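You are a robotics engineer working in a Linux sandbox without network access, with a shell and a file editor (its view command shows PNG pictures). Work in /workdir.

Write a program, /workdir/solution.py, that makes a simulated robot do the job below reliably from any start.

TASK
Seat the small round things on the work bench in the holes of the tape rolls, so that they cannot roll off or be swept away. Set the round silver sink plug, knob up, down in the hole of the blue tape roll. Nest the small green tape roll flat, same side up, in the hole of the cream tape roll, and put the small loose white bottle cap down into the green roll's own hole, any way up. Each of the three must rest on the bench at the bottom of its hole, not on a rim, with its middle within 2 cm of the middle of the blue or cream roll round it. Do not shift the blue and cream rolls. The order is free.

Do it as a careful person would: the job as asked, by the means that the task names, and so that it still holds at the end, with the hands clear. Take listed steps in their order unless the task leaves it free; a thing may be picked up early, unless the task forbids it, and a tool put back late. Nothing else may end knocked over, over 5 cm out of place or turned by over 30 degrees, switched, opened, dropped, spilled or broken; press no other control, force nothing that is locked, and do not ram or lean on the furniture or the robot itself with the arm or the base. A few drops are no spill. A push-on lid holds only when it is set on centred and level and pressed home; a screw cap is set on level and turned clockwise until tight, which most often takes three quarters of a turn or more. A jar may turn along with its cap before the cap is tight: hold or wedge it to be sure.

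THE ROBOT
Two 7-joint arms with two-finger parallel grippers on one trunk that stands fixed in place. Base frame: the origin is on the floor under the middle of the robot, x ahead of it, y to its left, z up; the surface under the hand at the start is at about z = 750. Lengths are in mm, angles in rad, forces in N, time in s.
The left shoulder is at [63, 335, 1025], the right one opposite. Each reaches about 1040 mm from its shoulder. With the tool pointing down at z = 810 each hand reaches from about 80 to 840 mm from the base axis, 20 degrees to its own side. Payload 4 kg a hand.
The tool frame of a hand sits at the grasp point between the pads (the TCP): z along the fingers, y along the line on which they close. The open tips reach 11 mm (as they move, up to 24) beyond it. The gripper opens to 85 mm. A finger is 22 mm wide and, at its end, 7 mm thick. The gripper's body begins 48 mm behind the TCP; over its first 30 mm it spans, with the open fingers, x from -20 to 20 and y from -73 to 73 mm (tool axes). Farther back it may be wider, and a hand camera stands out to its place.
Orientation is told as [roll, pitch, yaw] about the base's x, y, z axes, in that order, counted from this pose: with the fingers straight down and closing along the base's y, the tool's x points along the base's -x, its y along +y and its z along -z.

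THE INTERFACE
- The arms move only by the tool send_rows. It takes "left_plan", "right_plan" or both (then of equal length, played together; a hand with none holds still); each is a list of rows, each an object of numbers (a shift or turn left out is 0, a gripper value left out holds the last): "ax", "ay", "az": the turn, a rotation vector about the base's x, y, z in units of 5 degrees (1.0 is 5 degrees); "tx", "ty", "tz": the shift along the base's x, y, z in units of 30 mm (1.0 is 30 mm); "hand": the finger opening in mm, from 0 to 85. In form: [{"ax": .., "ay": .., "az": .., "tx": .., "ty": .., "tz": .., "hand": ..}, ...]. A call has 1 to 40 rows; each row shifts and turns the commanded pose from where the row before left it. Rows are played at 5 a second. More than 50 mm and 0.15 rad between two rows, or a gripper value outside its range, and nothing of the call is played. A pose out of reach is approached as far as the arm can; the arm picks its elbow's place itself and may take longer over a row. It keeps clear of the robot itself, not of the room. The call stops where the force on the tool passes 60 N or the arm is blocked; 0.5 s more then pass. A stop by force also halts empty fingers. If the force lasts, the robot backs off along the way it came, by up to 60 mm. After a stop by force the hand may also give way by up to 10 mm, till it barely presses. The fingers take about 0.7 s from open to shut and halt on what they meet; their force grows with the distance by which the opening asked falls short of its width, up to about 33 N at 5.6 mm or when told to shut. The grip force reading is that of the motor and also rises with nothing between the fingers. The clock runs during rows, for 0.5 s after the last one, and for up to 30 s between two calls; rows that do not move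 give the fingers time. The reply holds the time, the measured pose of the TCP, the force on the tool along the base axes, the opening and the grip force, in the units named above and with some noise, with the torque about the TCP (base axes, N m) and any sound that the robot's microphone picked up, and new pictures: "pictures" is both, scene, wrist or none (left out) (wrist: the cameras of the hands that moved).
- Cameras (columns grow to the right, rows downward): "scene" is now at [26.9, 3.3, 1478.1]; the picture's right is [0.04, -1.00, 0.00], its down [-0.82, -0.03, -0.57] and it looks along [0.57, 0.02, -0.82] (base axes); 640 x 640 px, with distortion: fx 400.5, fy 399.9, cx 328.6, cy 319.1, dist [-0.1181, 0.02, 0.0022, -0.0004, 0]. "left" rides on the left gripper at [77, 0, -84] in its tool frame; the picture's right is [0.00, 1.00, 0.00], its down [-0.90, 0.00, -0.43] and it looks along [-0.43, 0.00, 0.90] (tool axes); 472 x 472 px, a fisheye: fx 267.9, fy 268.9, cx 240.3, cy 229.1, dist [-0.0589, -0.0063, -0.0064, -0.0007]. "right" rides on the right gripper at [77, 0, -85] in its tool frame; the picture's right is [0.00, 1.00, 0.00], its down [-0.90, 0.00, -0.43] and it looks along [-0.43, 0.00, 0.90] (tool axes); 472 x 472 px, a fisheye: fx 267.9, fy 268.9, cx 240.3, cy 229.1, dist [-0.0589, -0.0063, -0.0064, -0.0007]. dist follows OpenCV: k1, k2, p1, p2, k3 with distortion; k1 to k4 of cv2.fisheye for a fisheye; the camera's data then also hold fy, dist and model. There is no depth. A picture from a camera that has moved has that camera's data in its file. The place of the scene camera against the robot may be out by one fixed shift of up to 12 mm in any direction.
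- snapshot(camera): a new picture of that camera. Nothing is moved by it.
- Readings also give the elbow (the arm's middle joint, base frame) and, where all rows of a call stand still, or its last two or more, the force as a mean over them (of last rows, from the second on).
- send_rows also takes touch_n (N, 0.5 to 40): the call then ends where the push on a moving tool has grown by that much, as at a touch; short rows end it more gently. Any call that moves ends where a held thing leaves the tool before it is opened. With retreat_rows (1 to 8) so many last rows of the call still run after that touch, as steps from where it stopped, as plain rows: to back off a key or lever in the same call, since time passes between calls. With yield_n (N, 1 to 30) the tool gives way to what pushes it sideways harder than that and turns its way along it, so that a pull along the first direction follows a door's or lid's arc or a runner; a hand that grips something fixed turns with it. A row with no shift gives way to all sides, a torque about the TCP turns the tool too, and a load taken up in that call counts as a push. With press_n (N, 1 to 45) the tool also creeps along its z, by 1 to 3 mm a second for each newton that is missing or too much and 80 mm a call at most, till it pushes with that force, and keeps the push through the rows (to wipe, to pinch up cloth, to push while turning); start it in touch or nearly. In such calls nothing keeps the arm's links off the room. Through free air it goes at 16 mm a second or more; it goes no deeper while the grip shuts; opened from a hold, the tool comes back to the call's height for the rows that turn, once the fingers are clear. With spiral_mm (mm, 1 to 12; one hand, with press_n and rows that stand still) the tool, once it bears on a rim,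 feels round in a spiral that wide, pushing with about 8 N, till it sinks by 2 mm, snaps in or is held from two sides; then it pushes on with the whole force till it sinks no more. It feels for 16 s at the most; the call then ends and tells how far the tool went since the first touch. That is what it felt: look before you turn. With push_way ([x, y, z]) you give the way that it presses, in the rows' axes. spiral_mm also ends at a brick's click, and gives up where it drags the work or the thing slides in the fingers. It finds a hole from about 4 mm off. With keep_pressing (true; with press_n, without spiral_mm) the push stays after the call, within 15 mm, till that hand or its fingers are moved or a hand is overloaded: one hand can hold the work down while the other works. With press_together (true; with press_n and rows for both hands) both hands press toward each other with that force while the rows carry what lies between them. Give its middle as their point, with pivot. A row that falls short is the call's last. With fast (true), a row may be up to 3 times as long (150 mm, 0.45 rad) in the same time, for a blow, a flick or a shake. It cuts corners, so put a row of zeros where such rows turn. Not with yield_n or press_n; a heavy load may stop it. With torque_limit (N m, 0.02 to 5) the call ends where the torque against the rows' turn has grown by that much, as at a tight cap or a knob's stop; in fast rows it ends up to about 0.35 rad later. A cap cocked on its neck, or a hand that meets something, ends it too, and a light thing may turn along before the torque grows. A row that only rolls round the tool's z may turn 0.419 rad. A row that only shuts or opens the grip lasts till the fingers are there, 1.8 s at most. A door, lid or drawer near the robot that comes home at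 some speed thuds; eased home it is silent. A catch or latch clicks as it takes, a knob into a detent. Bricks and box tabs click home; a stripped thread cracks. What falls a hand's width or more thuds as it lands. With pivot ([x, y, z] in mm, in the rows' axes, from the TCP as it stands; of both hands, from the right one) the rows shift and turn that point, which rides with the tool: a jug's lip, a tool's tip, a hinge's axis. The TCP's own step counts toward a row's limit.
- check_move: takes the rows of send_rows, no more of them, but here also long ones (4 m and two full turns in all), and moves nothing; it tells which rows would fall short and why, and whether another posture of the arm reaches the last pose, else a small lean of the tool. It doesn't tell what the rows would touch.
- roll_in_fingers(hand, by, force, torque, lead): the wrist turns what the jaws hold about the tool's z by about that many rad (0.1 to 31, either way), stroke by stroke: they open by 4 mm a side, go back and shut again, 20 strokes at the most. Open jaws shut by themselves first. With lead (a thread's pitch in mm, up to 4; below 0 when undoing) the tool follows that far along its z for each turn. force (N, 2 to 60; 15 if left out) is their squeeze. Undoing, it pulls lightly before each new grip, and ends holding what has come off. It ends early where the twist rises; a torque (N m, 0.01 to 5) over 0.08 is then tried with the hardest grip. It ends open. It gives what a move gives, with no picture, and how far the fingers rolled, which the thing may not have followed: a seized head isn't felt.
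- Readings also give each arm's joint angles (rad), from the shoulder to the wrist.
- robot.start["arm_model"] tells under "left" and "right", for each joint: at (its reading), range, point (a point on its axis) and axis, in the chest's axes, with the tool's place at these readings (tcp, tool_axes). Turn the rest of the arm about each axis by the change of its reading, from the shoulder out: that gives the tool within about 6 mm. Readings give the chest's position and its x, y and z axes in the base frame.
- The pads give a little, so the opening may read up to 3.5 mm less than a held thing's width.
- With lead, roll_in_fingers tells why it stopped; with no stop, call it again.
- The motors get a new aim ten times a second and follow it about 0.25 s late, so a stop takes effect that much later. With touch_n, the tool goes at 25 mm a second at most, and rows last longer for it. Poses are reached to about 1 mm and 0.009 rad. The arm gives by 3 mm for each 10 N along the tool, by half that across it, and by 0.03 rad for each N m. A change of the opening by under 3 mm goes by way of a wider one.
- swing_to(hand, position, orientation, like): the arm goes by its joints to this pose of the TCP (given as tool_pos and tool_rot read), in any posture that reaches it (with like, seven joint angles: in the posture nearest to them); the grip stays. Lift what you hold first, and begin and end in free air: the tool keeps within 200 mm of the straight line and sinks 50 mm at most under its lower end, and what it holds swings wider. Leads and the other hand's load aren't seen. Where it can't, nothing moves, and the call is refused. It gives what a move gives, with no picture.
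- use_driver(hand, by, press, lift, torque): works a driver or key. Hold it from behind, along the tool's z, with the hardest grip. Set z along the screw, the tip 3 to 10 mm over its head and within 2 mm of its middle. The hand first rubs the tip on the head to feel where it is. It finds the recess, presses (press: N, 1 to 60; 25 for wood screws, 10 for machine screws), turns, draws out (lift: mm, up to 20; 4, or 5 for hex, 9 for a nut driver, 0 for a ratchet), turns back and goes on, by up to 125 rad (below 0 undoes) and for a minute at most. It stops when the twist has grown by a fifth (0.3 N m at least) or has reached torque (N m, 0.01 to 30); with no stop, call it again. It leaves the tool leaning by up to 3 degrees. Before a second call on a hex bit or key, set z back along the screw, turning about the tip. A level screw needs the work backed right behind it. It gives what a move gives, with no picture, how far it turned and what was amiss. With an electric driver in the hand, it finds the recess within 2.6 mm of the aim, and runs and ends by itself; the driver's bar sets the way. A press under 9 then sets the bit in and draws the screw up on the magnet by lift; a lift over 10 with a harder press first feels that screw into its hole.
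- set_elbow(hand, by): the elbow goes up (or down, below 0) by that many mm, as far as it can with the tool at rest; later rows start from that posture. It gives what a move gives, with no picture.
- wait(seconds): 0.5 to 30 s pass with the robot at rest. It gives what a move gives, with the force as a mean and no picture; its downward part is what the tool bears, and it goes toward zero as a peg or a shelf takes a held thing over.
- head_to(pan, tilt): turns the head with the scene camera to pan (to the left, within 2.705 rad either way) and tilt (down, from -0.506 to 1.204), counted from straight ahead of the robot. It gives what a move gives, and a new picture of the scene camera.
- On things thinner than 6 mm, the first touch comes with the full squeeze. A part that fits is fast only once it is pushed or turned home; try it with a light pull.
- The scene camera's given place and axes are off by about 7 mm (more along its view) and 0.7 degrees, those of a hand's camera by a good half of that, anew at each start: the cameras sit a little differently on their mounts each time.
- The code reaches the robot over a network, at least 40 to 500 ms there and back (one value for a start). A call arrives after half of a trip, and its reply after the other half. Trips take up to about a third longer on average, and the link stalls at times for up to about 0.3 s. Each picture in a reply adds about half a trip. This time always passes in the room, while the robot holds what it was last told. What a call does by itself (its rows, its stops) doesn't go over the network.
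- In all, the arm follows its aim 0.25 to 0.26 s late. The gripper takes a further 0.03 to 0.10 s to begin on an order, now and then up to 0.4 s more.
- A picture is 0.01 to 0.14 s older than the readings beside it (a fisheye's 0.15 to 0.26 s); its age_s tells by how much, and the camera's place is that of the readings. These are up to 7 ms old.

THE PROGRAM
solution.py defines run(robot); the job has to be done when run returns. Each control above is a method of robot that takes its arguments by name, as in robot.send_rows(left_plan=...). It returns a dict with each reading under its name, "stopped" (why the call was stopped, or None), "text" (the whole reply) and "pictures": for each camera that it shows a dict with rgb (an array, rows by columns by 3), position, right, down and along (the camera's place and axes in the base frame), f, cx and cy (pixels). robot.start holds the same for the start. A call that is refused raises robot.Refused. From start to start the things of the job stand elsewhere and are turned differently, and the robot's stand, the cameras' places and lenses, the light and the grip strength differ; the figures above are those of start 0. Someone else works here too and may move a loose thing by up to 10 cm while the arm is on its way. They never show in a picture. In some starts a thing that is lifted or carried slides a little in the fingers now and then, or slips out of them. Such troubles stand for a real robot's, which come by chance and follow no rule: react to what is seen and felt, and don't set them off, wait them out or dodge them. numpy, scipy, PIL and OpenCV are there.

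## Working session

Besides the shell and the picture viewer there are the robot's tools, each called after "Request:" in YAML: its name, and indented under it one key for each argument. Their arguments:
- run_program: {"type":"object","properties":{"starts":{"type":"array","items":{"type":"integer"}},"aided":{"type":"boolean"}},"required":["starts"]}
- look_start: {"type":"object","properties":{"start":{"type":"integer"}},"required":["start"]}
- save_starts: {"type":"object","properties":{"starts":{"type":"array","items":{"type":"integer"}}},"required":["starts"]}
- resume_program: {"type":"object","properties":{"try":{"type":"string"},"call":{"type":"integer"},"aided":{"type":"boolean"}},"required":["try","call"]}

Start 0 reads:
clock: 0.0
left_tool_pos: [537.4, 323.3, 956.6]
left_tool_rot: [0.0, 0.0, 0.0]
left_force: [-0.8, 0.4, 0.2]
left_ft_torque: [-0.02, -0.02, -0.04]
left_gripper_width: 85.3
left_grip_force: 0.0
left_joint angles: [0.485, 0.545, 0.75, 1.552, -0.389, 1.199, -2.806]
left_elbow: [260.4, 234.1, 1382.6]
right_tool_pos: [445.3, -114.5, 1043.4]
right_tool_rot: [0.0, 0.0, 0.0]
right_force: [-0.5, -0.1, 1.2]
right_ft_torque: [-0.01, -0.01, 0.04]
right_gripper_width: 85.3
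right_grip_force: 0.0
right_joint angles: [0.105, 0.387, -0.595, 1.454, 0.218, 1.365, 2.433]
right_elbow: [215.2, -320.0, 1414.7]
chest position: [-0.1, 0.0, 1024.7]
chest axes: [[1.0, 0.0002, 0.0], [-0.0002, 1.0, 0.0], [0.0, 0.0, 1.0]]
head pan, tilt: [0.04, 0.969]
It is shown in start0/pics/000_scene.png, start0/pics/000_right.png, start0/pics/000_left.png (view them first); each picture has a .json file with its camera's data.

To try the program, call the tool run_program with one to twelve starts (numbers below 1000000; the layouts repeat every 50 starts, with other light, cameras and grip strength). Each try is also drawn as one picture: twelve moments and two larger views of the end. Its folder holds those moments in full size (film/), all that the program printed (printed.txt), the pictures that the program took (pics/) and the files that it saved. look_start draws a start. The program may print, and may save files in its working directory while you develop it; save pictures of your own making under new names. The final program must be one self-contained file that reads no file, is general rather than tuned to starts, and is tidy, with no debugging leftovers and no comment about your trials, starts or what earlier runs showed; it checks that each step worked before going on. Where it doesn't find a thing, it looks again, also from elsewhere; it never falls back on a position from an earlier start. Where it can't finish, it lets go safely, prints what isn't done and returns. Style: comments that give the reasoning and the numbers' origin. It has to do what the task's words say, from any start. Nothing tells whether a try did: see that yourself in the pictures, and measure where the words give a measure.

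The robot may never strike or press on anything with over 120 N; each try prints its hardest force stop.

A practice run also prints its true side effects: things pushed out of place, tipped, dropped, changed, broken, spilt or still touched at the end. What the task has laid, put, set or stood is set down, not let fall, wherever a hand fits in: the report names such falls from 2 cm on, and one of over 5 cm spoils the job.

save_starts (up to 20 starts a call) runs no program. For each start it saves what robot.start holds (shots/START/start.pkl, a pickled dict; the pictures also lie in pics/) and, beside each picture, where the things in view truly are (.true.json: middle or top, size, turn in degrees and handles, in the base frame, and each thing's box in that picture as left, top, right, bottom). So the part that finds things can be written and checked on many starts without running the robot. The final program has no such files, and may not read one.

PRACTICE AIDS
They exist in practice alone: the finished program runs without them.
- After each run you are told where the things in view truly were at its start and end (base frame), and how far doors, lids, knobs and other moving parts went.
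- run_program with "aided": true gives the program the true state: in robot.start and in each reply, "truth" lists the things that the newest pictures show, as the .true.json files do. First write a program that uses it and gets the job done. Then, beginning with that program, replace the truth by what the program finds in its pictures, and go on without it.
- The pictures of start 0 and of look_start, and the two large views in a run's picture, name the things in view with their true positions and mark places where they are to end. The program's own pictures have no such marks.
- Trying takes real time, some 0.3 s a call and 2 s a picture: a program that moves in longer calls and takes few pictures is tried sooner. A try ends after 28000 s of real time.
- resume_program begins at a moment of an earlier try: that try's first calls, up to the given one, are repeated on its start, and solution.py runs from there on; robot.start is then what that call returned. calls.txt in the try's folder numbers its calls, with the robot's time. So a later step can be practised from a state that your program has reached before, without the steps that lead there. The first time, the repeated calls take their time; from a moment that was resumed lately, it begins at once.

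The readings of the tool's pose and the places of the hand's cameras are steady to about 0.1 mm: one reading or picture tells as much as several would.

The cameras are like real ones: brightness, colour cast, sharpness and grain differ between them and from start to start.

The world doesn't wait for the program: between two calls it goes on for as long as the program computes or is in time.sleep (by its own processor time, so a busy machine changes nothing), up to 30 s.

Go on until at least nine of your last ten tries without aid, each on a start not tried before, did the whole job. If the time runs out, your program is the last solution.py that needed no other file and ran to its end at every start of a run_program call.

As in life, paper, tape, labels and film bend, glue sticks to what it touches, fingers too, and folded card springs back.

```bash
cd /workdir; ls -laR . | head -50; cat start0/pics/*.json; nproc; free -g; python3 -c "import cv2, scipy, numpy; print(cv2.__version__, scipy.__version__, numpy.__version__)"; pip list 2>/dev/null
```

```text
.:
total 16
drwxr-xr-x  4 agent agent 4096 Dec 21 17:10 .
drwxr-xr-x 22 root  root  4096 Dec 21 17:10 ..
drwxr-xr-x  2 agent agent 4096 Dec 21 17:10 pics
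drwxr-xr-x  3 agent agent 4096 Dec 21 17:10 start0

./pics:
total 8
drwxr-xr-x 2 agent agent 4096 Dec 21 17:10 .
drwxr-xr-x 4 agent agent 4096 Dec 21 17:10 ..

./start0:
total 12
drwxr-xr-x 3 agent agent 4096 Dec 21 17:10 .
drwxr-xr-x 4 agent agent 4096 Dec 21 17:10 ..
drwxr-xr-x 2 agent agent 4096 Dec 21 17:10 pics

./start0/pics:
total 1068
drwxr-xr-x 2 agent agent   4096 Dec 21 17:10 .
drwxr-xr-x 3 agent agent   4096 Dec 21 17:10 ..
-rw-r--r-- 1 agent agent    270 Jan  1  1970 000_left.json
-rw-r--r-- 1 agent agent 274914 Jan  1  1970 000_left.png
-rw-r--r-- 1 agent agent    273 Jan  1  1970 000_right.json
-rw-r--r-- 1 agent agent 281162 Jan  1  1970 000_right.png
-rw-r--r-- 1 agent agent    270 Jan  1  1970 000_scene.json
-rw-r--r-- 1 agent agent 510004 Jan  1  1970 000_scene.png
{"position": [460.4, 323.0, 1041.7], "right": [-0.0006, 1.0, -0.0004], "down": [0.9018, 0.0006, 0.4321], "along": [0.4321, -0.0, -0.9018], "f": 267.9, "cx": 240.3, "cy": 229.1, "fy": 268.9, "dist": [-0.0589, -0.0063, -0.0064, -0.0007], "model": "fisheye", "age_s": 0.21}{"position": [368.8, -115.2, 1128.8], "right": [-0.0006, 1.0, -0.0003], "down": [0.9019, 0.0006, 0.432], "along": [0.432, -0.0001, -0.9019], "f": 267.9, "cx": 240.3, "cy": 229.1, "fy": 268.9, "dist": [-0.0589, -0.0063, -0.0064, -0.0007], "model": "fisheye", "age_s": 0.213}{"position": [26.9, 3.3, 1478.1], "right": [0.0395, -0.9992, 0.0], "down": [-0.8238, -0.0326, -0.5659], "along": [0.5655, 0.0224, -0.8245], "f": 400.5, "cx": 328.6, "cy": 319.1, "fy": 399.9, "dist": [-0.1181, 0.02, 0.0022, -0.0004, 0], "model": "radial", "age_s": 0.047}2
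               total        used        free      shared  buff/cache   available
Mem:               3           0           3           0           0           3
Swap:              0           0           0
4.12.0 1.16.1 2.3.5
```

View /workdir/start0/pics/000_scene.png

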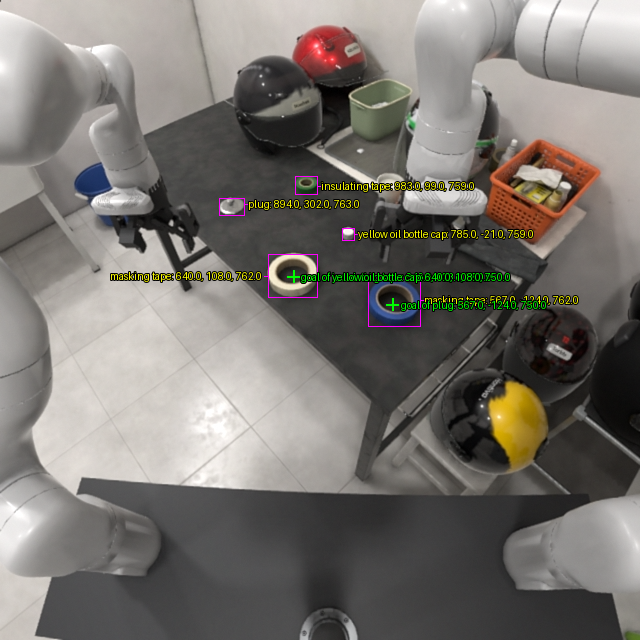

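View /workdir/start0/pics/000_right.png

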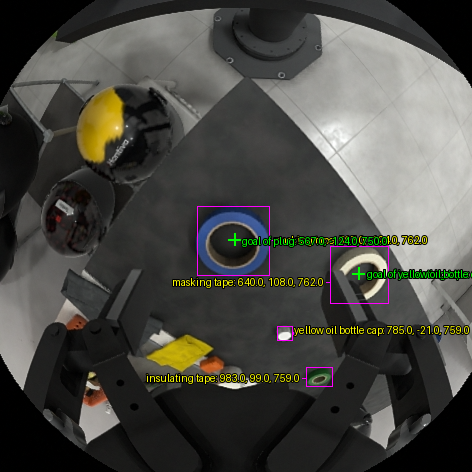

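View /workdir/start0/pics/000_left.png

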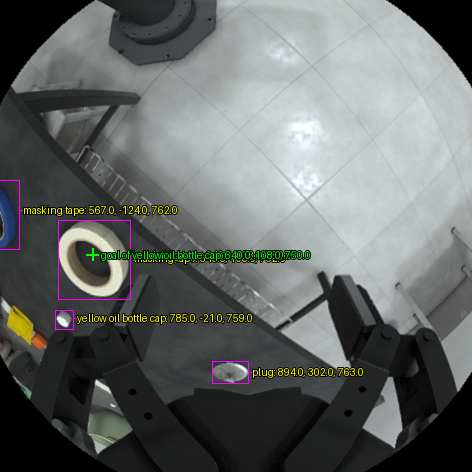

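Request:
save_starts:
  starts: [0,1,2,3,4,5,6,7,8,9,10,11,12,13,14,15,16,17,18,19]

```text
shots/0: start.pkl, pics/000_scene.true.json, pics/000_right.true.json, pics/000_left.true.json
shots/1: start.pkl, pics/000_scene.true.json, pics/000_right.true.json, pics/000_left.true.json
shots/2: start.pkl, pics/000_scene.true.json, pics/000_right.true.json, pics/000_left.true.json
shots/3: start.pkl, pics/000_scene.true.json, pics/000_right.true.json, pics/000_left.true.json
shots/4: start.pkl, pics/000_scene.true.json, pics/000_right.true.json, pics/000_left.true.json
shots/5: start.pkl, pics/000_scene.true.json, pics/000_right.true.json, pics/000_left.true.json
shots/6: start.pkl, pics/000_scene.true.json, pics/000_right.true.json, pics/000_left.true.json
shots/7: start.pkl, pics/000_scene.true.json, pics/000_right.true.json, pics/000_left.true.json
shots/8: start.pkl, pics/000_scene.true.json, pics/000_right.true.json, pics/000_left.true.json
shots/9: start.pkl, pics/000_scene.true.json, pics/000_right.true.json, pics/000_left.true.json
shots/10: start.pkl, pics/000_scene.true.json, pics/000_right.true.json, pics/000_left.true.json
shots/11: start.pkl, pics/000_scene.true.json, pics/000_right.true.json, pics/000_left.true.json
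shots/12: start.pkl, pics/000_scene.true.json, pics/000_right.true.json, pics/000_left.true.json
shots/13: start.pkl, pics/000_scene.true.json, pics/000_right.true.json, pics/000_left.true.json
shots/14: start.pkl, pics/000_scene.true.json, pics/000_right.true.json, pics/000_left.true.json
shots/15: start.pkl, pics/000_scene.true.json, pics/000_right.true.json, pics/000_left.true.json
shots/16: start.pkl, pics/000_scene.true.json, pics/000_right.true.json, pics/000_left.true.json
shots/17: start.pkl, pics/000_scene.true.json, pics/000_right.true.json, pics/000_left.true.json
shots/18: start.pkl, pics/000_scene.true.json, pics/000_right.true.json, pics/000_left.true.json
shots/19: start.pkl, pics/000_scene.true.json, pics/000_right.true.json, pics/000_left.true.json
```

```bash
cd /workdir; ls -R shots/0; cat shots/0/pics/000_scene.true.json; echo; python3 -c "
import pickle
s=pickle.load(open('shots/0/start.pkl','rb'))
for k,v in s.items():
    if k=='pictures':
        for c,p in v.items(): print(c,{a:(b if a!='rgb' else b.shape) for a,b in p.items()})
    else: print(k,':',v)
"
```

```text
shots/0:
pics
start.pkl

shots/0/pics:
000_left.json
000_left.png
000_left.true.json
000_right.json
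000_right.png
000_right.true.json
000_scene.json
000_scene.png
000_scene.true.json
{"time_s": 0.0, "things": [{"name": "plug", "centre": [894.0, 302.0, 763.0], "size": [68.0, 68.0, 27.0], "yaw": 92.0, "tilt": 0, "foot_top_z": [750.0, 777.0], "handles": [[894.0, 302.0, 772.0]], "box": [219, 198, 244, 215]}, {"name": "work bench", "top": [1063.0, 32.0, 750.0], "size": [1232.0, 848.0], "yaw": -135.0}, {"name": "insulating tape", "centre": [983.0, 99.0, 759.0], "size": [62.0, 62.0, 19.0], "yaw": 41.0, "tilt": 0, "foot_top_z": [750.0, 769.0], "box": [295, 176, 317, 194]}, {"name": "yellow oil bottle cap", "centre": [785.0, -21.0, 759.0], "size": [28.0, 28.0, 18.0], "yaw": -135.0, "tilt": 0, "foot_top_z": [750.0, 768.0], "box": [342, 228, 354, 240]}, {"name": "masking tape", "centre": [567.0, -124.0, 762.0], "size": [112.0, 112.0, 25.0], "yaw": -135.0, "tilt": 0, "foot_top_z": [750.0, 775.0], "box": [368, 279, 420, 326]}, {"name": "masking tape", "centre": [640.0, 108.0, 762.0], "size": [112.0, 112.0, 25.0], "yaw": -135.0, "tilt": 0, "foot_top_z": [750.0, 775.0], "box": [268, 254, 317, 297]}]}
stopped : None
text : clock: 0.0
left_tool_pos: [537.4, 323.3, 956.6]
left_tool_rot: [0.0, 0.0, 0.0]
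left_force: [-0.8, 0.4, 0.2]
left_ft_torque: [-0.02, -0.02, -0.04]
left_gripper_width: 85.3
left_grip_force: 0.0
left_joint angles: [0.485, 0.545, 0.75, 1.552, -0.389, 1.199, -2.806]
left_elbow: [260.4, 234.1, 1382.6]
right_tool_pos: [445.3, -114.5, 1043.4]
right_tool_rot: [0.0, 0.0, 0.0]
right_force: [-0.5, -0.1, 1.2]
right_ft_torque: [-0.01, -0.01, 0.04]
right_gripper_width: 85.3
right_grip_force: 0.0
right_joint angles: [0.105, 0.387, -0.595, 1.454, 0.218, 1.365, 2.433]
right_elbow: [215.2, -320.0, 1414.7]
chest position: [-0.1, 0.0, 1024.7]
chest axes: [[1.0, 0.0002, 0.0], [-0.0002, 1.0, 0.0], [0.0, 0.0, 1.0]]
head pan, tilt: [0.04, 0.969]
clock : 0.0
left_tool_pos : [537.4, 323.3, 956.6]
left_tool_rot : [0.0, 0.0, 0.0]
left_force : [-0.8, 0.4, 0.2]
left_ft_torque : [-0.02, -0.02, -0.04]
left_gripper_width : 85.3
left_grip_force : 0.0
left_joint angles : [0.485, 0.545, 0.75, 1.552, -0.389, 1.199, -2.806]
left_elbow : [260.4, 234.1, 1382.6]
right_tool_pos : [445.3, -114.5, 1043.4]
right_tool_rot : [0.0, 0.0, 0.0]
right_force : [-0.5, -0.1, 1.2]
right_ft_torque : [-0.01, -0.01, 0.04]
right_gripper_width : 85.3
right_grip_force : 0.0
right_joint angles : [0.105, 0.387, -0.595, 1.454, 0.218, 1.365, 2.433]
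right_elbow : [215.2, -320.0, 1414.7]
chest position : [-0.1, 0.0, 1024.7]
chest axes : [[1.0, 0.0002, 0.0], [-0.0002, 1.0, 0.0], [0.0, 0.0, 1.0]]
head pan, tilt : [0.04, 0.969]
scene {'position': array([  26.9,    3.3, 1478.1]), 'right': array([ 0.0395, -0.9992,  0.    ]), 'down': array([-0.8238, -0.0326, -0.5659]), 'along': array([ 0.5655,  0.0224, -0.8245]), 'f': 400.5, 'cx': 328.6, 'cy': 319.1, 'fy': 399.9, 'dist': array([-0.1181,  0.02  ,  0.0022, -0.0004,  0.    ]), 'model': 'radial', 'age_s': 0.047, 'rgb': (640, 640, 3)}
right {'position': array([ 368.8, -115.2, 1128.8]), 'right': array([-6.e-04,  1.e+00, -3.e-04]), 'down': array([9.019e-01, 6.000e-04, 4.320e-01]), 'along': array([ 4.320e-01, -1.000e-04, -9.019e-01]), 'f': 267.9, 'cx': 240.3, 'cy': 229.1, 'fy': 268.9, 'dist': array([-0.0589, -0.0063, -0.0064, -0.0007]), 'model': 'fisheye', 'age_s': 0.213, 'rgb': (472, 472, 3)}
left {'position': array([ 460.4,  323. , 1041.7]), 'right': array([-6.e-04,  1.e+00, -4.e-04]), 'down': array([9.018e-01, 6.000e-04, 4.321e-01]), 'along': array([ 0.4321, -0.    , -0.9018]), 'f': 267.9, 'cx': 240.3, 'cy': 229.1, 'fy': 268.9, 'dist': array([-0.0589, -0.0063, -0.0064, -0.0007]), 'model': 'fisheye', 'age_s': 0.21, 'rgb': (472, 472, 3)}
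arm_model : {'left': {'at': [0.48555, 0.54507, 0.75067, 1.5516, -0.38921, 1.19956, -2.80649], 'range': [[-3.05433, 3.05433], [-2.19911, 2.19911], [-3.05433, 3.05433], [0.03491, 2.53073], [-3.05433, 3.05433], [-2.04204, 2.04204], [-3.05433, 3.05433]], 'point': [[60.0, 330.0, -128.4], [62.5, 334.8, 0.0], [162.0, 289.5, 179.9], [259.6, 232.7, 357.5], [444.1, 290.8, 279.7], [537.4, 323.1, 241.2], [537.4, 323.0, 73.8]], 'axis': [[0.0, 0.0, -1.0], [0.4667, 0.8844, 0.0], [0.4586, -0.242, 0.855], [-0.1745, 0.9189, 0.3537], [0.88, 0.3067, -0.3627], [-0.3291, 0.9443, 0.0], [0.0, 0.0, -1.0]], 'slides': [False, False, False, False, False, False, False], 'tcp': [537.4, 323.0, -68.3], 'tool_axes': [[-1.0, -0.0002, 0.0], [-0.0002, 1.0, 0.0], [0.0, 0.0, -1.0]]}, 'right': {'at': [0.10385, 0.38816, -0.59568, 1.45438, 0.21869, 1.36555, 2.43229], 'range': [[-3.05433, 3.05433], [-2.19911, 2.19911], [-3.05433, 3.05433], [0.03491, 2.53073], [-3.05433, 3.05433], [-2.04204, 2.04204], [-3.05433, 3.05433]], 'point': [[60.0, -330.0, -128.4], [60.6, -335.3, 0.0], [140.4, -333.4, 194.7], [215.8, -320.3, 390.8], [366.8, -182.4, 349.7], [445.4, -114.7, 328.1], [445.3, -114.6, 160.6]], 'axis': [[0.0, 0.0, 1.0], [-0.1037, 0.9946, 0.0], [-0.3765, -0.0393, -0.9256], [-0.6023, 0.7695, 0.2124], [-0.7428, -0.6377, 0.2038], [-0.6514, 0.7587, 0.0], [0.0, 0.0, 1.0]], 'slides': [False, False, False, False, False, False, False], 'tcp': [445.3, -114.6, 18.6], 'tool_axes': [[-1.0, -0.0002, 0.0], [-0.0002, 1.0, 0.0], [0.0, 0.0, -1.0]]}}
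```

View /workdir/shots/0/pics/000_scene.png

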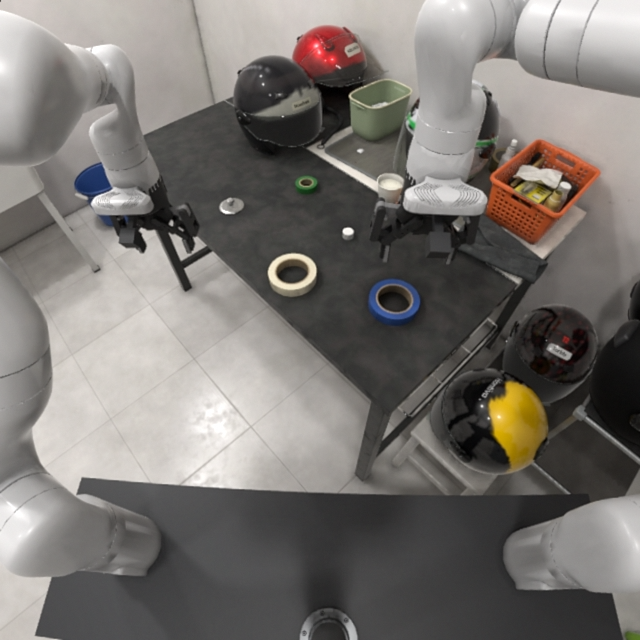

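```bash
cd /workdir; mkdir -p dev; cat > dev/mont.py <<'E'
import cv2,numpy as np,json,pickle,glob
ims=[]
for s in range(20):
    im=cv2.imread(f'shots/{s}/pics/000_scene.png')[0:480]
    cv2.putText(im,str(s),(5,470),0,1,(0,0,255),2)
    ims.append(im)
    st=pickle.load(open(f'shots/{s}/start.pkl','rb'))
    d={}
    for c in ['scene','left','right']:
        for t in json.load(open(f'shots/{s}/pics/000_{c}.true.json'))['things']:
            d[(t['name'],tuple(t.get('centre',t.get('top'))))]=t
    print(s,st['left_tool_pos'],st['right_tool_pos'],st['left_tool_rot'],st['right_tool_rot'],st['head pan, tilt'],st['chest position'])
    for k,t in d.items(): print('    ',k,t['size'],t['yaw'],t.get('tilt'))
for k in range(0,20,6):
    x=ims[k:k+6]
    while len(x)<6:x.append(np.zeros_like(ims[0]))
    cv2.imwrite(f'dev/m{k//6}.png',np.vstack([np.hstack(x[:3]),np.hstack(x[3:])]))
E
python3 dev/mont.py
```

```text
0 [537.4, 323.3, 956.6] [445.3, -114.5, 1043.4] [0.0, 0.0, 0.0] [0.0, 0.0, 0.0] [0.04, 0.969] [-0.1, 0.0, 1024.7]
     ('plug', (894.0, 302.0, 763.0)) [68.0, 68.0, 27.0] 92.0 0
     ('work bench', (1063.0, 32.0, 750.0)) [1232.0, 848.0] -135.0 None
     ('insulating tape', (983.0, 99.0, 759.0)) [62.0, 62.0, 19.0] 41.0 0
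     ('yellow oil bottle cap', (785.0, -21.0, 759.0)) [28.0, 28.0, 18.0] -135.0 0
     ('masking tape', (567.0, -124.0, 762.0)) [112.0, 112.0, 25.0] -135.0 0
     ('masking tape', (640.0, 108.0, 762.0)) [112.0, 112.0, 25.0] -135.0 0
1 [527.1, 272.1, 956.7] [514.3, -175.2, 1009.5] [0.0, 0.0, 0.0] [0.0, 0.0, 0.0] [0.344, 0.885] [-0.1, 0.0, 1025.0]
     ('plug', (824.0, 317.0, 763.0)) [68.0, 68.0, 27.0] 129.0 0
     ('work bench', (1027.0, 67.0, 750.0)) [1232.0, 848.0] -135.0 None
     ('insulating tape', (747.0, 118.0, 759.0)) [62.0, 62.0, 19.0] 155.0 0
     ('yellow oil bottle cap', (750.0, 14.0, 759.0)) [28.0, 28.0, 18.0] -135.0 0
     ('masking tape', (431.0, -67.0, 762.0)) [112.0, 112.0, 25.0] -135.0 0
     ('masking tape', (575.0, -29.0, 762.0)) [112.0, 112.0, 25.0] -135.0 0Traceback (most recent call last):
  File "/workdir/dev/mont.py", line 13, in <module>
    for k,t in d.items(): print('    ',k,t['size'],t['yaw'],t.get('tilt'))
                                         ~^^^^^^^^
KeyError: 'size'
```

View /workdir/dev/m0.png

```text
The path /workdir/dev/m0.png does not exist. Please provide a valid path.
```

View /workdir/dev/m1.png

```text
The path /workdir/dev/m1.png does not exist. Please provide a valid path.
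```

View /workdir/dev/m2.png

```text
The path /workdir/dev/m2.png does not exist. Please provide a valid path.
```

```bash
cd /workdir; sed -i "s/t\['size'\],t\['yaw'\],t.get('tilt')/t.get('size',t),t.get('yaw'),t.get('tilt')/" dev/mont.py; python3 dev/mont.py | sed 's/\.0\b//g'
```

```text
0 [537.4, 323.3, 956.6] [445.3, -114.5, 1043.4] [0, 0, 0] [0, 0, 0] [0.04, 0.969] [-0.1, 0, 1024.7]
     ('plug', (894, 302, 763)) [68, 68, 27] 92 0
     ('work bench', (1063, 32, 750)) [1232, 848] -135 None
     ('insulating tape', (983, 99, 759)) [62, 62, 19] 41 0
     ('yellow oil bottle cap', (785, -21, 759)) [28, 28, 18] -135 0
     ('masking tape', (567, -124, 762)) [112, 112, 25] -135 0
     ('masking tape', (640, 108, 762)) [112, 112, 25] -135 0
1 [527.1, 272.1, 956.7] [514.3, -175.2, 1009.5] [0, 0, 0] [0, 0, 0] [0.344, 0.885] [-0.1, 0, 1025]
     ('plug', (824, 317, 763)) [68, 68, 27] 129 0
     ('work bench', (1027, 67, 750)) [1232, 848] -135 None
     ('insulating tape', (747, 118, 759)) [62, 62, 19] 155 0
     ('yellow oil bottle cap', (750, 14, 759)) [28, 28, 18] -135 0
     ('masking tape', (431, -67, 762)) [112, 112, 25] -135 0
     ('masking tape', (575, -29, 762)) [112, 112, 25] -135 0
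     ('grey buffing cloth', (717, -368, 759)) {'name': 'grey buffing cloth', 'centre': [717, -368, 759], 'corners': [[668, -486, 762], [854, -340, 767], [724, -235, 763], [606, -435, 759]], 'top_z': 774, 'box': [66, 229, 206, 349]} None None
     ('yellow glue pack', (805, -441, 881)) [68, 105, 13] -133 11
     ('yellow polishing cloth', (836, -223, 754)) {'name': 'yellow polishing cloth', 'centre': [836, -223, 754], 'corners': [[856, -307, 757], [913, -225, 758], [809, -137, 753], [764, -194, 756]], 'top_z': 765, 'box': [170, 310, 262, 362]} None None
     ('orange applicator sponge', (863, -144, 762)) {'name': 'orange applicator sponge', 'centre': [863, -144, 762], 'corners': [[889, -153, 765], [863, -116, 765], [836, -135, 765], [862, -172, 765]], 'top_z': 774, 'box': [242, 338, 271, 362]} None None
2 [492.5, 229.8, 1023.5] [517, -167.6, 1004.4] [0, 0, 0] [0, 0, 0] [-0.07, 0.878] [-0.2, 0.1, 1025]
     ('plug', (924, 196, 763)) [68, 68, 27] -17 0
     ('work bench', (1063, 32, 750)) [1232, 848] -135 None
     ('insulating tape', (772, 112, 759)) [62, 62, 19] -64 0
     ('yellow oil bottle cap', (785, -21, 759)) [28, 28, 18] -135 0
     ('masking tape', (501, -95, 762)) [112, 112, 25] -135 0
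     ('masking tape', (595, -191, 762)) [112, 112, 25] -135 0
     ('grey buffing cloth', (752, -404, 759)) {'name': 'grey buffing cloth', 'centre': [752, -404, 759], 'corners': [[703, -522, 762], [890, -375, 767], [760, -271, 763], [641, -470, 759]], 'top_z': 774, 'box': [54, 249, 185, 362]} None None
     ('yellow polishing cloth', (871, -259, 754)) {'name': 'yellow polishing cloth', 'centre': [871, -259, 754], 'corners': [[892, -343, 757], [949, -260, 758], [844, -172, 753], [799, -230, 756]], 'top_z': 765, 'box': [154, 325, 239, 375]} None None
3 [460.8, 594.9, 1027.9] [374.8, 33.7, 1017.4] [0, 0, 0] [0, 0, 0] [0.623, 0.833] [0, 0.1, 1024.8]
     ('plug', (712, 718, 763)) [68, 68, 27] 58 0
     ('work bench', (779, 674, 750)) [1232, 848] -90 None
     ('insulating tape', (489, 601, 759)) [62, 62, 19] -49 0
     ('yellow oil bottle cap', (620, 440, 759)) [28, 28, 18] -90 0
     ('masking tape', (569, 154, 762)) [112, 112, 25] -90 0
     ('masking tape', (464, 343, 762)) [112, 112, 25] -90 0
     ('grey helmet visor', (788, 843, 860)) {'name': 'grey helmet visor', 'centre': [788, 843, 860], 'handles': [[858, 797, 808]], 'moves': 'turns', 'axis': [-1, 0, 0], 'pivot': [788, 928, 874], 'now': -0, 'shut_open': [0, 75], 'box': [455, 295, 507, 380]} None None
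4 [525.3, 342, 987.9] [448.6, -100.3, 1063.1] [0, 0, 0] [0.002, 0, 0] [0.12, 0.939] [0, 0.1, 1024.8]
     ('plug', (793, 207, 763)) [68, 68, 27] -153 0
     ('work bench', (992, 32, 750)) [1232, 848] -135 None
     ('insulating tape', (885, 262, 759)) [62, 62, 19] 152 0
     ('yellow oil bottle cap', (714, -21, 759)) [28, 28, 18] -135 0
     ('masking tape', (573, -147, 762)) [112, 112, 25] -135 0
     ('masking tape', (444, 33, 762)) [112, 112, 25] -135 0
5 [431.4, 159.1, 1056.9] [502.1, -207.6, 963] [0, 0, 0] [0, 0, 0] [0.075, 0.96] [0.1, 0.1, 1024.7]
     ('plug', (960, 114, 763)) [68, 68, 27] -55 0
     ('work bench', (1063, 32, 750)) [1232, 848] -135 None
     ('insulating tape', (735, 91, 759)) [62, 62, 19] -151 0
     ('yellow oil bottle cap', (785, -21, 759)) [28, 28, 18] -135 0
     ('masking tape', (491, -85, 762)) [112, 112, 25] -135 0
     ('masking tape', (668, -234, 762)) [112, 112, 25] -135 0
     ('grey buffing cloth', (752, -404, 759)) {'name': 'grey buffing cloth', 'centre': [752, -404, 759], 'corners': [[703, -522, 762], [890, -375, 767], [760, -271, 763], [641, -470, 759]], 'top_z': 774, 'box': [59, 268, 204, 382]} None None
     ('yellow polishing cloth', (871, -259, 754)) {'name': 'yellow polishing cloth', 'centre': [871, -259, 754], 'corners': [[892, -343, 757], [949, -260, 758], [844, -172, 753], [799, -230, 756]], 'top_z': 765, 'box': [169, 348, 259, 392]} None None
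     ('yellow glue pack', (840, -476, 881)) [68, 105, 13] -133 11
     ('orange applicator sponge', (898, -179, 762)) {'name': 'orange applicator sponge', 'centre': [898, -179, 762], 'corners': [[924, -189, 765], [898, -152, 765], [872, -170, 765], [898, -207, 765]], 'top_z': 774, 'box': [239, 372, 269, 392]} None None
6 [444.4, 118.6, 1059] [534.5, -327.9, 999.9] [0, 0, 0] [0, 0, 0] [-0.105, 0.805] [0, 0, 1024.7]
     ('plug', (842, 1, 763)) [68, 68, 27] 45 0
     ('work bench', (1063, -39, 750)) [1232, 848] -135 None
     ('insulating tape', (684, 142, 759)) [62, 62, 19] -22 0
     ('yellow oil bottle cap', (785, -92, 759)) [28, 28, 18] -135 0
     ('masking tape', (681, -300, 762)) [112, 112, 25] -135 0
     ('masking tape', (486, -66, 762)) [112, 112, 25] -135 0
     ('grey buffing cloth', (752, -474, 759)) {'name': 'grey buffing cloth', 'centre': [752, -474, 759], 'corners': [[703, -592, 762], [890, -446, 767], [760, -341, 763], [641, -541, 759]], 'top_z': 774, 'box': [86, 245, 234, 361]} None None
     ('yellow glue pack', (840, -547, 881)) [68, 105, 13] -133 11
     ('yellow polishing cloth', (871, -329, 754)) {'name': 'yellow polishing cloth', 'centre': [871, -329, 754], 'corners': [[892, -413, 757], [949, -331, 758], [844, -243, 753], [799, -300, 756]], 'top_z': 765, 'box': [196, 323, 288, 371]} None None
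     ('yellow oil bottle', (824, -602, 821)) [36, 36, 134] -135 1
     ('brown compound tub lid', (874, -573, 860)) [68, 68, 10] -135 1
     ('orange applicator sponge', (898, -250, 762)) {'name': 'orange applicator sponge', 'centre': [898, -250, 762], 'corners': [[924, -259, 765], [899, -222, 765], [872, -241, 765], [898, -278, 765]], 'top_z': 774, 'box': [266, 347, 296, 370]} None None
7 [492.3, 229.9, 997.7] [521.7, -151.7, 977] [0, 0, 0] [0, 0, 0] [0.113, 0.911] [0.1, -0.1, 1024.8]
     ('plug', (885, 305, 763)) [68, 68, 27] 68 0
     ('work bench', (1063, 32, 750)) [1232, 848] -135 None
     ('insulating tape', (740, 85, 759)) [62, 62, 19] 60 0
     ('yellow oil bottle cap', (785, -21, 759)) [28, 28, 18] -135 0
     ('masking tape', (605, -237, 762)) [112, 112, 25] -135 0
     ('masking tape', (523, -25, 762)) [112, 112, 25] -135 0
     ('grey buffing cloth', (752, -404, 759)) {'name': 'grey buffing cloth', 'centre': [752, -404, 759], 'corners': [[703, -522, 762], [890, -375, 767], [760, -271, 763], [641, -470, 759]], 'top_z': 774, 'box': [43, 255, 174, 370]} None None
     ('yellow polishing cloth', (871, -259, 754)) {'name': 'yellow polishing cloth', 'centre': [871, -259, 754], 'corners': [[892, -343, 757], [949, -260, 758], [844, -172, 753], [799, -230, 756]], 'top_z': 765, 'box': [143, 333, 230, 383]} None None
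     ('orange applicator sponge', (898, -179, 762)) {'name': 'orange applicator sponge', 'centre': [898, -179, 762], 'corners': [[924, -189, 765], [898, -152, 765], [872, -170, 765], [898, -207, 765]], 'top_z': 774, 'box': [211, 362, 240, 384]} None None
8 [538.8, 321.2, 985] [425.9, -172.7, 1063] [0, 0, 0] [0, 0, 0] [0.241, 0.99] [0, 0, 1024.7]
     ('plug', (768, 178, 763)) [68, 68, 27] -122 0
     ('work bench', (1027, 67, 750)) [1232, 848] -135 None
     ('insulating tape', (737, 277, 759)) [62, 62, 19] 51 0
     ('yellow oil bottle cap', (750, 14, 759)) [28, 28, 18] -135 0
     ('masking tape', (595, -190, 762)) [112, 112, 25] -135 0
     ('masking tape', (605, 37, 762)) [112, 112, 25] -135 0
9 [524.9, 345.5, 1043] [529.2, -123.9, 1011.7] [0, 0, 0] [0, 0, 0] [0.218, 0.984] [0.1, -0.1, 1024.8]
     ('plug', (734, 149, 763)) [68, 68, 27] 98 0
     ('work bench', (992, 32, 750)) [1232, 848] -135 None
     ('insulating tape', (600, 172, 759)) [62, 62, 19] 8 0
     ('yellow oil bottle cap', (714, -21, 759)) [28, 28, 18] -135 0
     ('masking tape', (417, -76, 762)) [112, 112, 25] -135 0
     ('masking tape', (508, 74, 762)) [112, 112, 25] -135 0
     ('orange applicator sponge', (827, -179, 762)) {'name': 'orange applicator sponge', 'centre': [827, -179, 762], 'corners': [[854, -189, 765], [828, -152, 765], [801, -170, 765], [827, -207, 765]], 'top_z': 774, 'box': [196, 323, 228, 349]} None None
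     ('yellow polishing cloth', (801, -259, 754)) {'name': 'yellow polishing cloth', 'centre': [801, -259, 754], 'corners': [[821, -343, 757], [878, -260, 758], [773, -172, 753], [728, -230, 756]], 'top_z': 765, 'box': [143, 291, 215, 352]} None None
     ('grey buffing cloth', (682, -404, 759)) {'name': 'grey buffing cloth', 'centre': [682, -404, 759], 'corners': [[633, -522, 762], [819, -375, 767], [689, -271, 763], [570, -470, 759]], 'top_z': 774, 'box': [34, 203, 154, 322]} None None
     ('paper cup', (875, -135, 778)) [72, 70, 56] -135 0
     ('yellow glue pack', (770, -476, 881)) [68, 105, 13] -133 11
10 [530.5, 334.4, 961.2] [535.5, -92.6, 969.5] [0, 0, 0] [0, 0, 0] [-0.009, 0.984] [0, 0, 1024.8]
     ('plug', (923, 152, 763)) [68, 68, 27] 27 0
     ('work bench', (1063, 32, 750)) [1232, 848] -135 None
     ('insulating tape', (841, 386, 759)) [62, 62, 19] 48 0
     ('yellow oil bottle cap', (785, -21, 759)) [28, 28, 18] -135 0
     ('masking tape', (622, -141, 762)) [112, 112, 25] -135 0
     ('masking tape', (779, 198, 762)) [112, 112, 25] -135 0
     ('orange applicator sponge', (898, -179, 762)) {'name': 'orange applicator sponge', 'centre': [898, -179, 762], 'corners': [[924, -189, 765], [898, -152, 765], [872, -170, 765], [898, -207, 765]], 'top_z': 774, 'box': [178, 358, 209, 381]} None None
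     ('yellow polishing cloth', (871, -259, 754)) {'name': 'yellow polishing cloth', 'centre': [871, -259, 754], 'corners': [[892, -343, 757], [949, -260, 758], [844, -172, 753], [799, -230, 756]], 'top_z': 765, 'box': [114, 326, 197, 381]} None None
     ('grey buffing cloth', (752, -404, 759)) {'name': 'grey buffing cloth', 'centre': [752, -404, 759], 'corners': [[703, -522, 762], [890, -375, 767], [760, -271, 763], [641, -470, 759]], 'top_z': 774, 'box': [21, 247, 107, 337]} None None
11 [497.9, 218.7, 970.6] [495.5, -223.2, 1061.8] [0, -0.002, 0.002] [0, 0, 0] [-0.15, 0.841] [0.2, -0.1, 1024.7]
     ('plug', (991, -15, 763)) [68, 68, 27] -154 0
     ('work bench', (1027, -3, 750)) [1232, 848] -135 None
     ('insulating tape', (898, 211, 759)) [62, 62, 19] 94 0
     ('yellow oil bottle cap', (750, -56, 759)) [28, 28, 18] -135 0
     ('masking tape', (669, 132, 762)) [112, 112, 25] -135 0
     ('masking tape', (602, -249, 762)) [112, 112, 25] -135 0
     ('grey buffing cloth', (717, -439, 759)) {'name': 'grey buffing cloth', 'centre': [717, -439, 759], 'corners': [[668, -557, 762], [854, -410, 767], [724, -306, 763], [606, -506, 759]], 'top_z': 774, 'box': [75, 228, 198, 337]} None None
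12 [509.3, 189.1, 972.9] [562.9, -276.4, 963.8] [0, 0, 0] [0, 0, 0] [0.131, 0.869] [0.1, 0, 1024.7]
     ('plug', (964, 84, 763)) [68, 68, 27] -7 0
     ('work bench', (1027, -3, 750)) [1232, 848] -135 None
     ('insulating tape', (743, 36, 759)) [62, 62, 19] 58 0
     ('yellow oil bottle cap', (750, -56, 759)) [28, 28, 18] -135 0
     ('masking tape', (479, -136, 762)) [112, 112, 25] -135 0
     ('grey buffing cloth', (717, -439, 759)) {'name': 'grey buffing cloth', 'centre': [717, -439, 759], 'corners': [[668, -557, 762], [854, -410, 767], [724, -306, 763], [606, -506, 759]], 'top_z': 774, 'box': [58, 215, 220, 357]} None None
     ('masking tape', (612, -32, 762)) [112, 112, 25] -135 0
     ('yellow glue pack', (805, -511, 881)) [68, 105, 13] -133 11
     ('yellow polishing cloth', (836, -294, 754)) {'name': 'yellow polishing cloth', 'centre': [836, -294, 754], 'corners': [[856, -378, 757], [913, -295, 758], [809, -207, 753], [764, -265, 756]], 'top_z': 765, 'box': [178, 311, 282, 368]} None None
     ('orange applicator sponge', (863, -215, 762)) {'name': 'orange applicator sponge', 'centre': [863, -215, 762], 'corners': [[889, -224, 765], [863, -187, 765], [836, -206, 765], [862, -243, 765]], 'top_z': 774, 'box': [257, 342, 292, 368]} None None
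     ('brown compound tub lid', (839, -538, 860)) [68, 68, 10] -135 1
     ('yellow oil bottle', (789, -566, 821)) [36, 36, 134] -135 1
     ('cork sanding block', (855, -472, 772)) [36, 58, 30] -132 1
     ('paper cup', (910, -170, 778)) [72, 70, 56] -135 0
     ('white glaze bottle cap', (816, -594, 883)) [28, 28, 18] -135 1
     ('brown compound tub', (839, -537, 808)) [60, 60, 105] -135 1
13 [517.5, 269.1, 962] [498.6, -217, 1024.6] [0, 0, 0] [0, -0.002, 0] [-0.087, 0.99] [0.1, 0.1, 1024.8]
     ('plug', (866, -39, 763)) [68, 68, 27] -93 0
     ('work bench', (1063, -39, 750)) [1232, 848] -135 None
     ('insulating tape', (836, 206, 759)) [62, 62, 19] -66 0
     ('yellow oil bottle cap', (785, -92, 759)) [28, 28, 18] -135 0
     ('masking tape', (551, -117, 762)) [112, 112, 25] -135 0
     ('masking tape', (771, 70, 762)) [112, 112, 25] -135 0
     ('grey buffing cloth', (752, -474, 759)) {'name': 'grey buffing cloth', 'centre': [752, -474, 759], 'corners': [[703, -592, 762], [890, -446, 767], [760, -341, 763], [641, -541, 759]], 'top_z': 774, 'box': [54, 249, 176, 358]} None None
14 [494.7, 224.7, 1005.4] [491.9, -231.1, 1014.9] [0, 0, 0] [0, 0, 0] [-0.209, 0.85] [0.2, -0.1, 1024.9]
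     ('plug', (779, -40, 763)) [68, 68, 27] 108 0
     ('work bench', (1027, -74, 750)) [1232, 848] -135 None
     ('insulating tape', (837, 205, 759)) [62, 62, 19] 12 0
     ('yellow oil bottle cap', (750, -127, 759)) [28, 28, 18] -135 0
     ('masking tape', (533, -155, 762)) [112, 112, 25] -135 0
     ('masking tape', (623, 14, 762)) [112, 112, 25] -135 0
     ('grey buffing cloth', (717, -510, 759)) {'name': 'grey buffing cloth', 'centre': [717, -510, 759], 'corners': [[668, -628, 762], [854, -481, 767], [724, -377, 763], [606, -576, 759]], 'top_z': 774, 'box': [44, 243, 163, 334]} None None
15 [506.9, 195.8, 1044] [493.9, -226.3, 1003] [0, 0, 0] [0, 0, 0] [-0.124, 0.892] [-0.2, -0.1, 1025]
     ('plug', (900, 111, 763)) [68, 68, 27] 151 0
     ('work bench', (1027, -3, 750)) [1232, 848] -135 None
     ('insulating tape', (751, 64, 759)) [62, 62, 19] -21 0
     ('yellow oil bottle cap', (750, -56, 759)) [28, 28, 18] -135 0
     ('masking tape', (650, -261, 762)) [112, 112, 25] -135 0
     ('masking tape', (462, -60, 762)) [112, 112, 25] -135 0
     ('grey buffing cloth', (717, -439, 759)) {'name': 'grey buffing cloth', 'centre': [717, -439, 759], 'corners': [[668, -557, 762], [854, -410, 767], [724, -306, 763], [606, -506, 759]], 'top_z': 774, 'box': [61, 245, 195, 359]} None None
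     ('yellow polishing cloth', (836, -294, 754)) {'name': 'yellow polishing cloth', 'centre': [836, -294, 754], 'corners': [[856, -378, 757], [913, -295, 758], [809, -207, 753], [764, -265, 756]], 'top_z': 765, 'box': [162, 321, 248, 370]} None None
     ('yellow glue pack', (805, -511, 881)) [68, 105, 13] -133 11
     ('orange applicator sponge', (863, -215, 762)) {'name': 'orange applicator sponge', 'centre': [863, -215, 762], 'corners': [[889, -224, 765], [863, -187, 765], [836, -206, 765], [862, -243, 765]], 'top_z': 774, 'box': [229, 349, 258, 369]} None None
16 [509.5, 188.5, 1026.4] [517.3, -166.4, 968.8] [0, 0, 0] [0, 0, 0] [-0.009, 0.991] [-0.1, 0.2, 1024.9]
     ('plug', (915, 37, 763)) [68, 68, 27] -80 0
     ('work bench', (992, 32, 750)) [1232, 848] -135 None
     ('insulating tape', (886, 183, 759)) [62, 62, 19] 131 0
     ('yellow oil bottle cap', (714, -21, 759)) [28, 28, 18] -135 0
     ('masking tape', (567, -219, 762)) [112, 112, 25] -135 0
     ('masking tape', (473, 67, 762)) [112, 112, 25] -135 0
     ('grey buffing cloth', (682, -404, 759)) {'name': 'grey buffing cloth', 'centre': [682, -404, 759], 'corners': [[633, -522, 762], [819, -375, 767], [689, -271, 763], [570, -470, 759]], 'top_z': 774, 'box': [33, 221, 174, 354]} None None
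     ('yellow polishing cloth', (801, -259, 754)) {'name': 'yellow polishing cloth', 'centre': [801, -259, 754], 'corners': [[821, -343, 757], [878, -260, 758], [773, -172, 753], [728, -230, 756]], 'top_z': 765, 'box': [140, 312, 237, 371]} None None
     ('orange applicator sponge', (827, -179, 762)) {'name': 'orange applicator sponge', 'centre': [827, -179, 762], 'corners': [[854, -189, 765], [828, -152, 765], [801, -170, 765], [827, -207, 765]], 'top_z': 774, 'box': [216, 345, 249, 370]} None None
     ('yellow glue pack', (770, -476, 881)) [68, 105, 13] -133 11
     ('paper cup', (875, -135, 778)) [72, 70, 56] -135 0
17 [326.4, 507.5, 1000.9] [371.1, 63.7, 998.5] [0, 0, 0] [0.002, 0, -0.002] [0.693, 0.927] [0, -0.2, 1024.8]
     ('plug', (677, 781, 763)) [68, 68, 27] -98 0
     ('work bench', (729, 724, 750)) [1232, 848] -90 None
     ('insulating tape', (457, 696, 759)) [62, 62, 19] 49 0
     ('yellow oil bottle cap', (570, 490, 759)) [28, 28, 18] -90 0
     ('masking tape', (429, 568, 762)) [112, 112, 25] -90 0
     ('masking tape', (608, 201, 762)) [112, 112, 25] -90 0
18 [510.2, 187.5, 1020.5] [490.7, -233.4, 1047.4] [0, 0, 0] [0, 0, 0] [-0.021, 0.85] [0.1, -0.1, 1024.7]
     ('plug', (964, 77, 763)) [68, 68, 27] -79 0
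     ('work bench', (1027, -3, 750)) [1232, 848] -135 None
     ('insulating tape', (752, 291, 759)) [62, 62, 19] -30 0
     ('yellow oil bottle cap', (750, -56, 759)) [28, 28, 18] -135 0
     ('masking tape', (518, -112, 762)) [112, 112, 25] -135 0
     ('masking tape', (726, -192, 762)) [112, 112, 25] -135 0
     ('grey buffing cloth', (717, -439, 759)) {'name': 'grey buffing cloth', 'centre': [717, -439, 759], 'corners': [[668, -557, 762], [854, -410, 767], [724, -306, 763], [606, -506, 759]], 'top_z': 774, 'box': [74, 238, 204, 347]} None None
     ('yellow glue pack', (805, -511, 881)) [68, 105, 13] -133 11
19 [508.7, 191, 995.9] [516.3, -169.2, 1012.8] [0, 0, 0] [0, 0, 0] [-0.058, 0.96] [-0, 0.1, 1024.8]
     ('plug', (843, -72, 763)) [68, 68, 27] 165 0
     ('work bench', (1027, -3, 750)) [1232, 848] -135 None
     ('insulating tape', (938, 251, 759)) [62, 62, 19] 12 0
     ('yellow oil bottle cap', (750, -56, 759)) [28, 28, 18] -135 0
     ('masking tape', (613, -252, 762)) [112, 112, 25] -135 0
     ('masking tape', (634, 72, 762)) [112, 112, 25] -135 0
     ('grey buffing cloth', (717, -439, 759)) {'name': 'grey buffing cloth', 'centre': [717, -439, 759], 'corners': [[668, -557, 762], [854, -410, 767], [724, -306, 763], [606, -506, 759]], 'top_z': 774, 'box': [43, 230, 163, 327]} None None
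     ('orange applicator sponge', (863, -215, 762)) {'name': 'orange applicator sponge', 'centre': [863, -215, 762], 'corners': [[889, -224, 765], [863, -187, 765], [836, -206, 765], [862, -243, 765]], 'top_z': 774, 'box': [203, 337, 233, 359]} None None
     ('yellow polishing cloth', (836, -294, 754)) {'name': 'yellow polishing cloth', 'centre': [836, -294, 754], 'corners': [[856, -378, 757], [913, -295, 758], [809, -207, 753], [764, -265, 756]], 'top_z': 765, 'box': [140, 307, 222, 361]} None None
```

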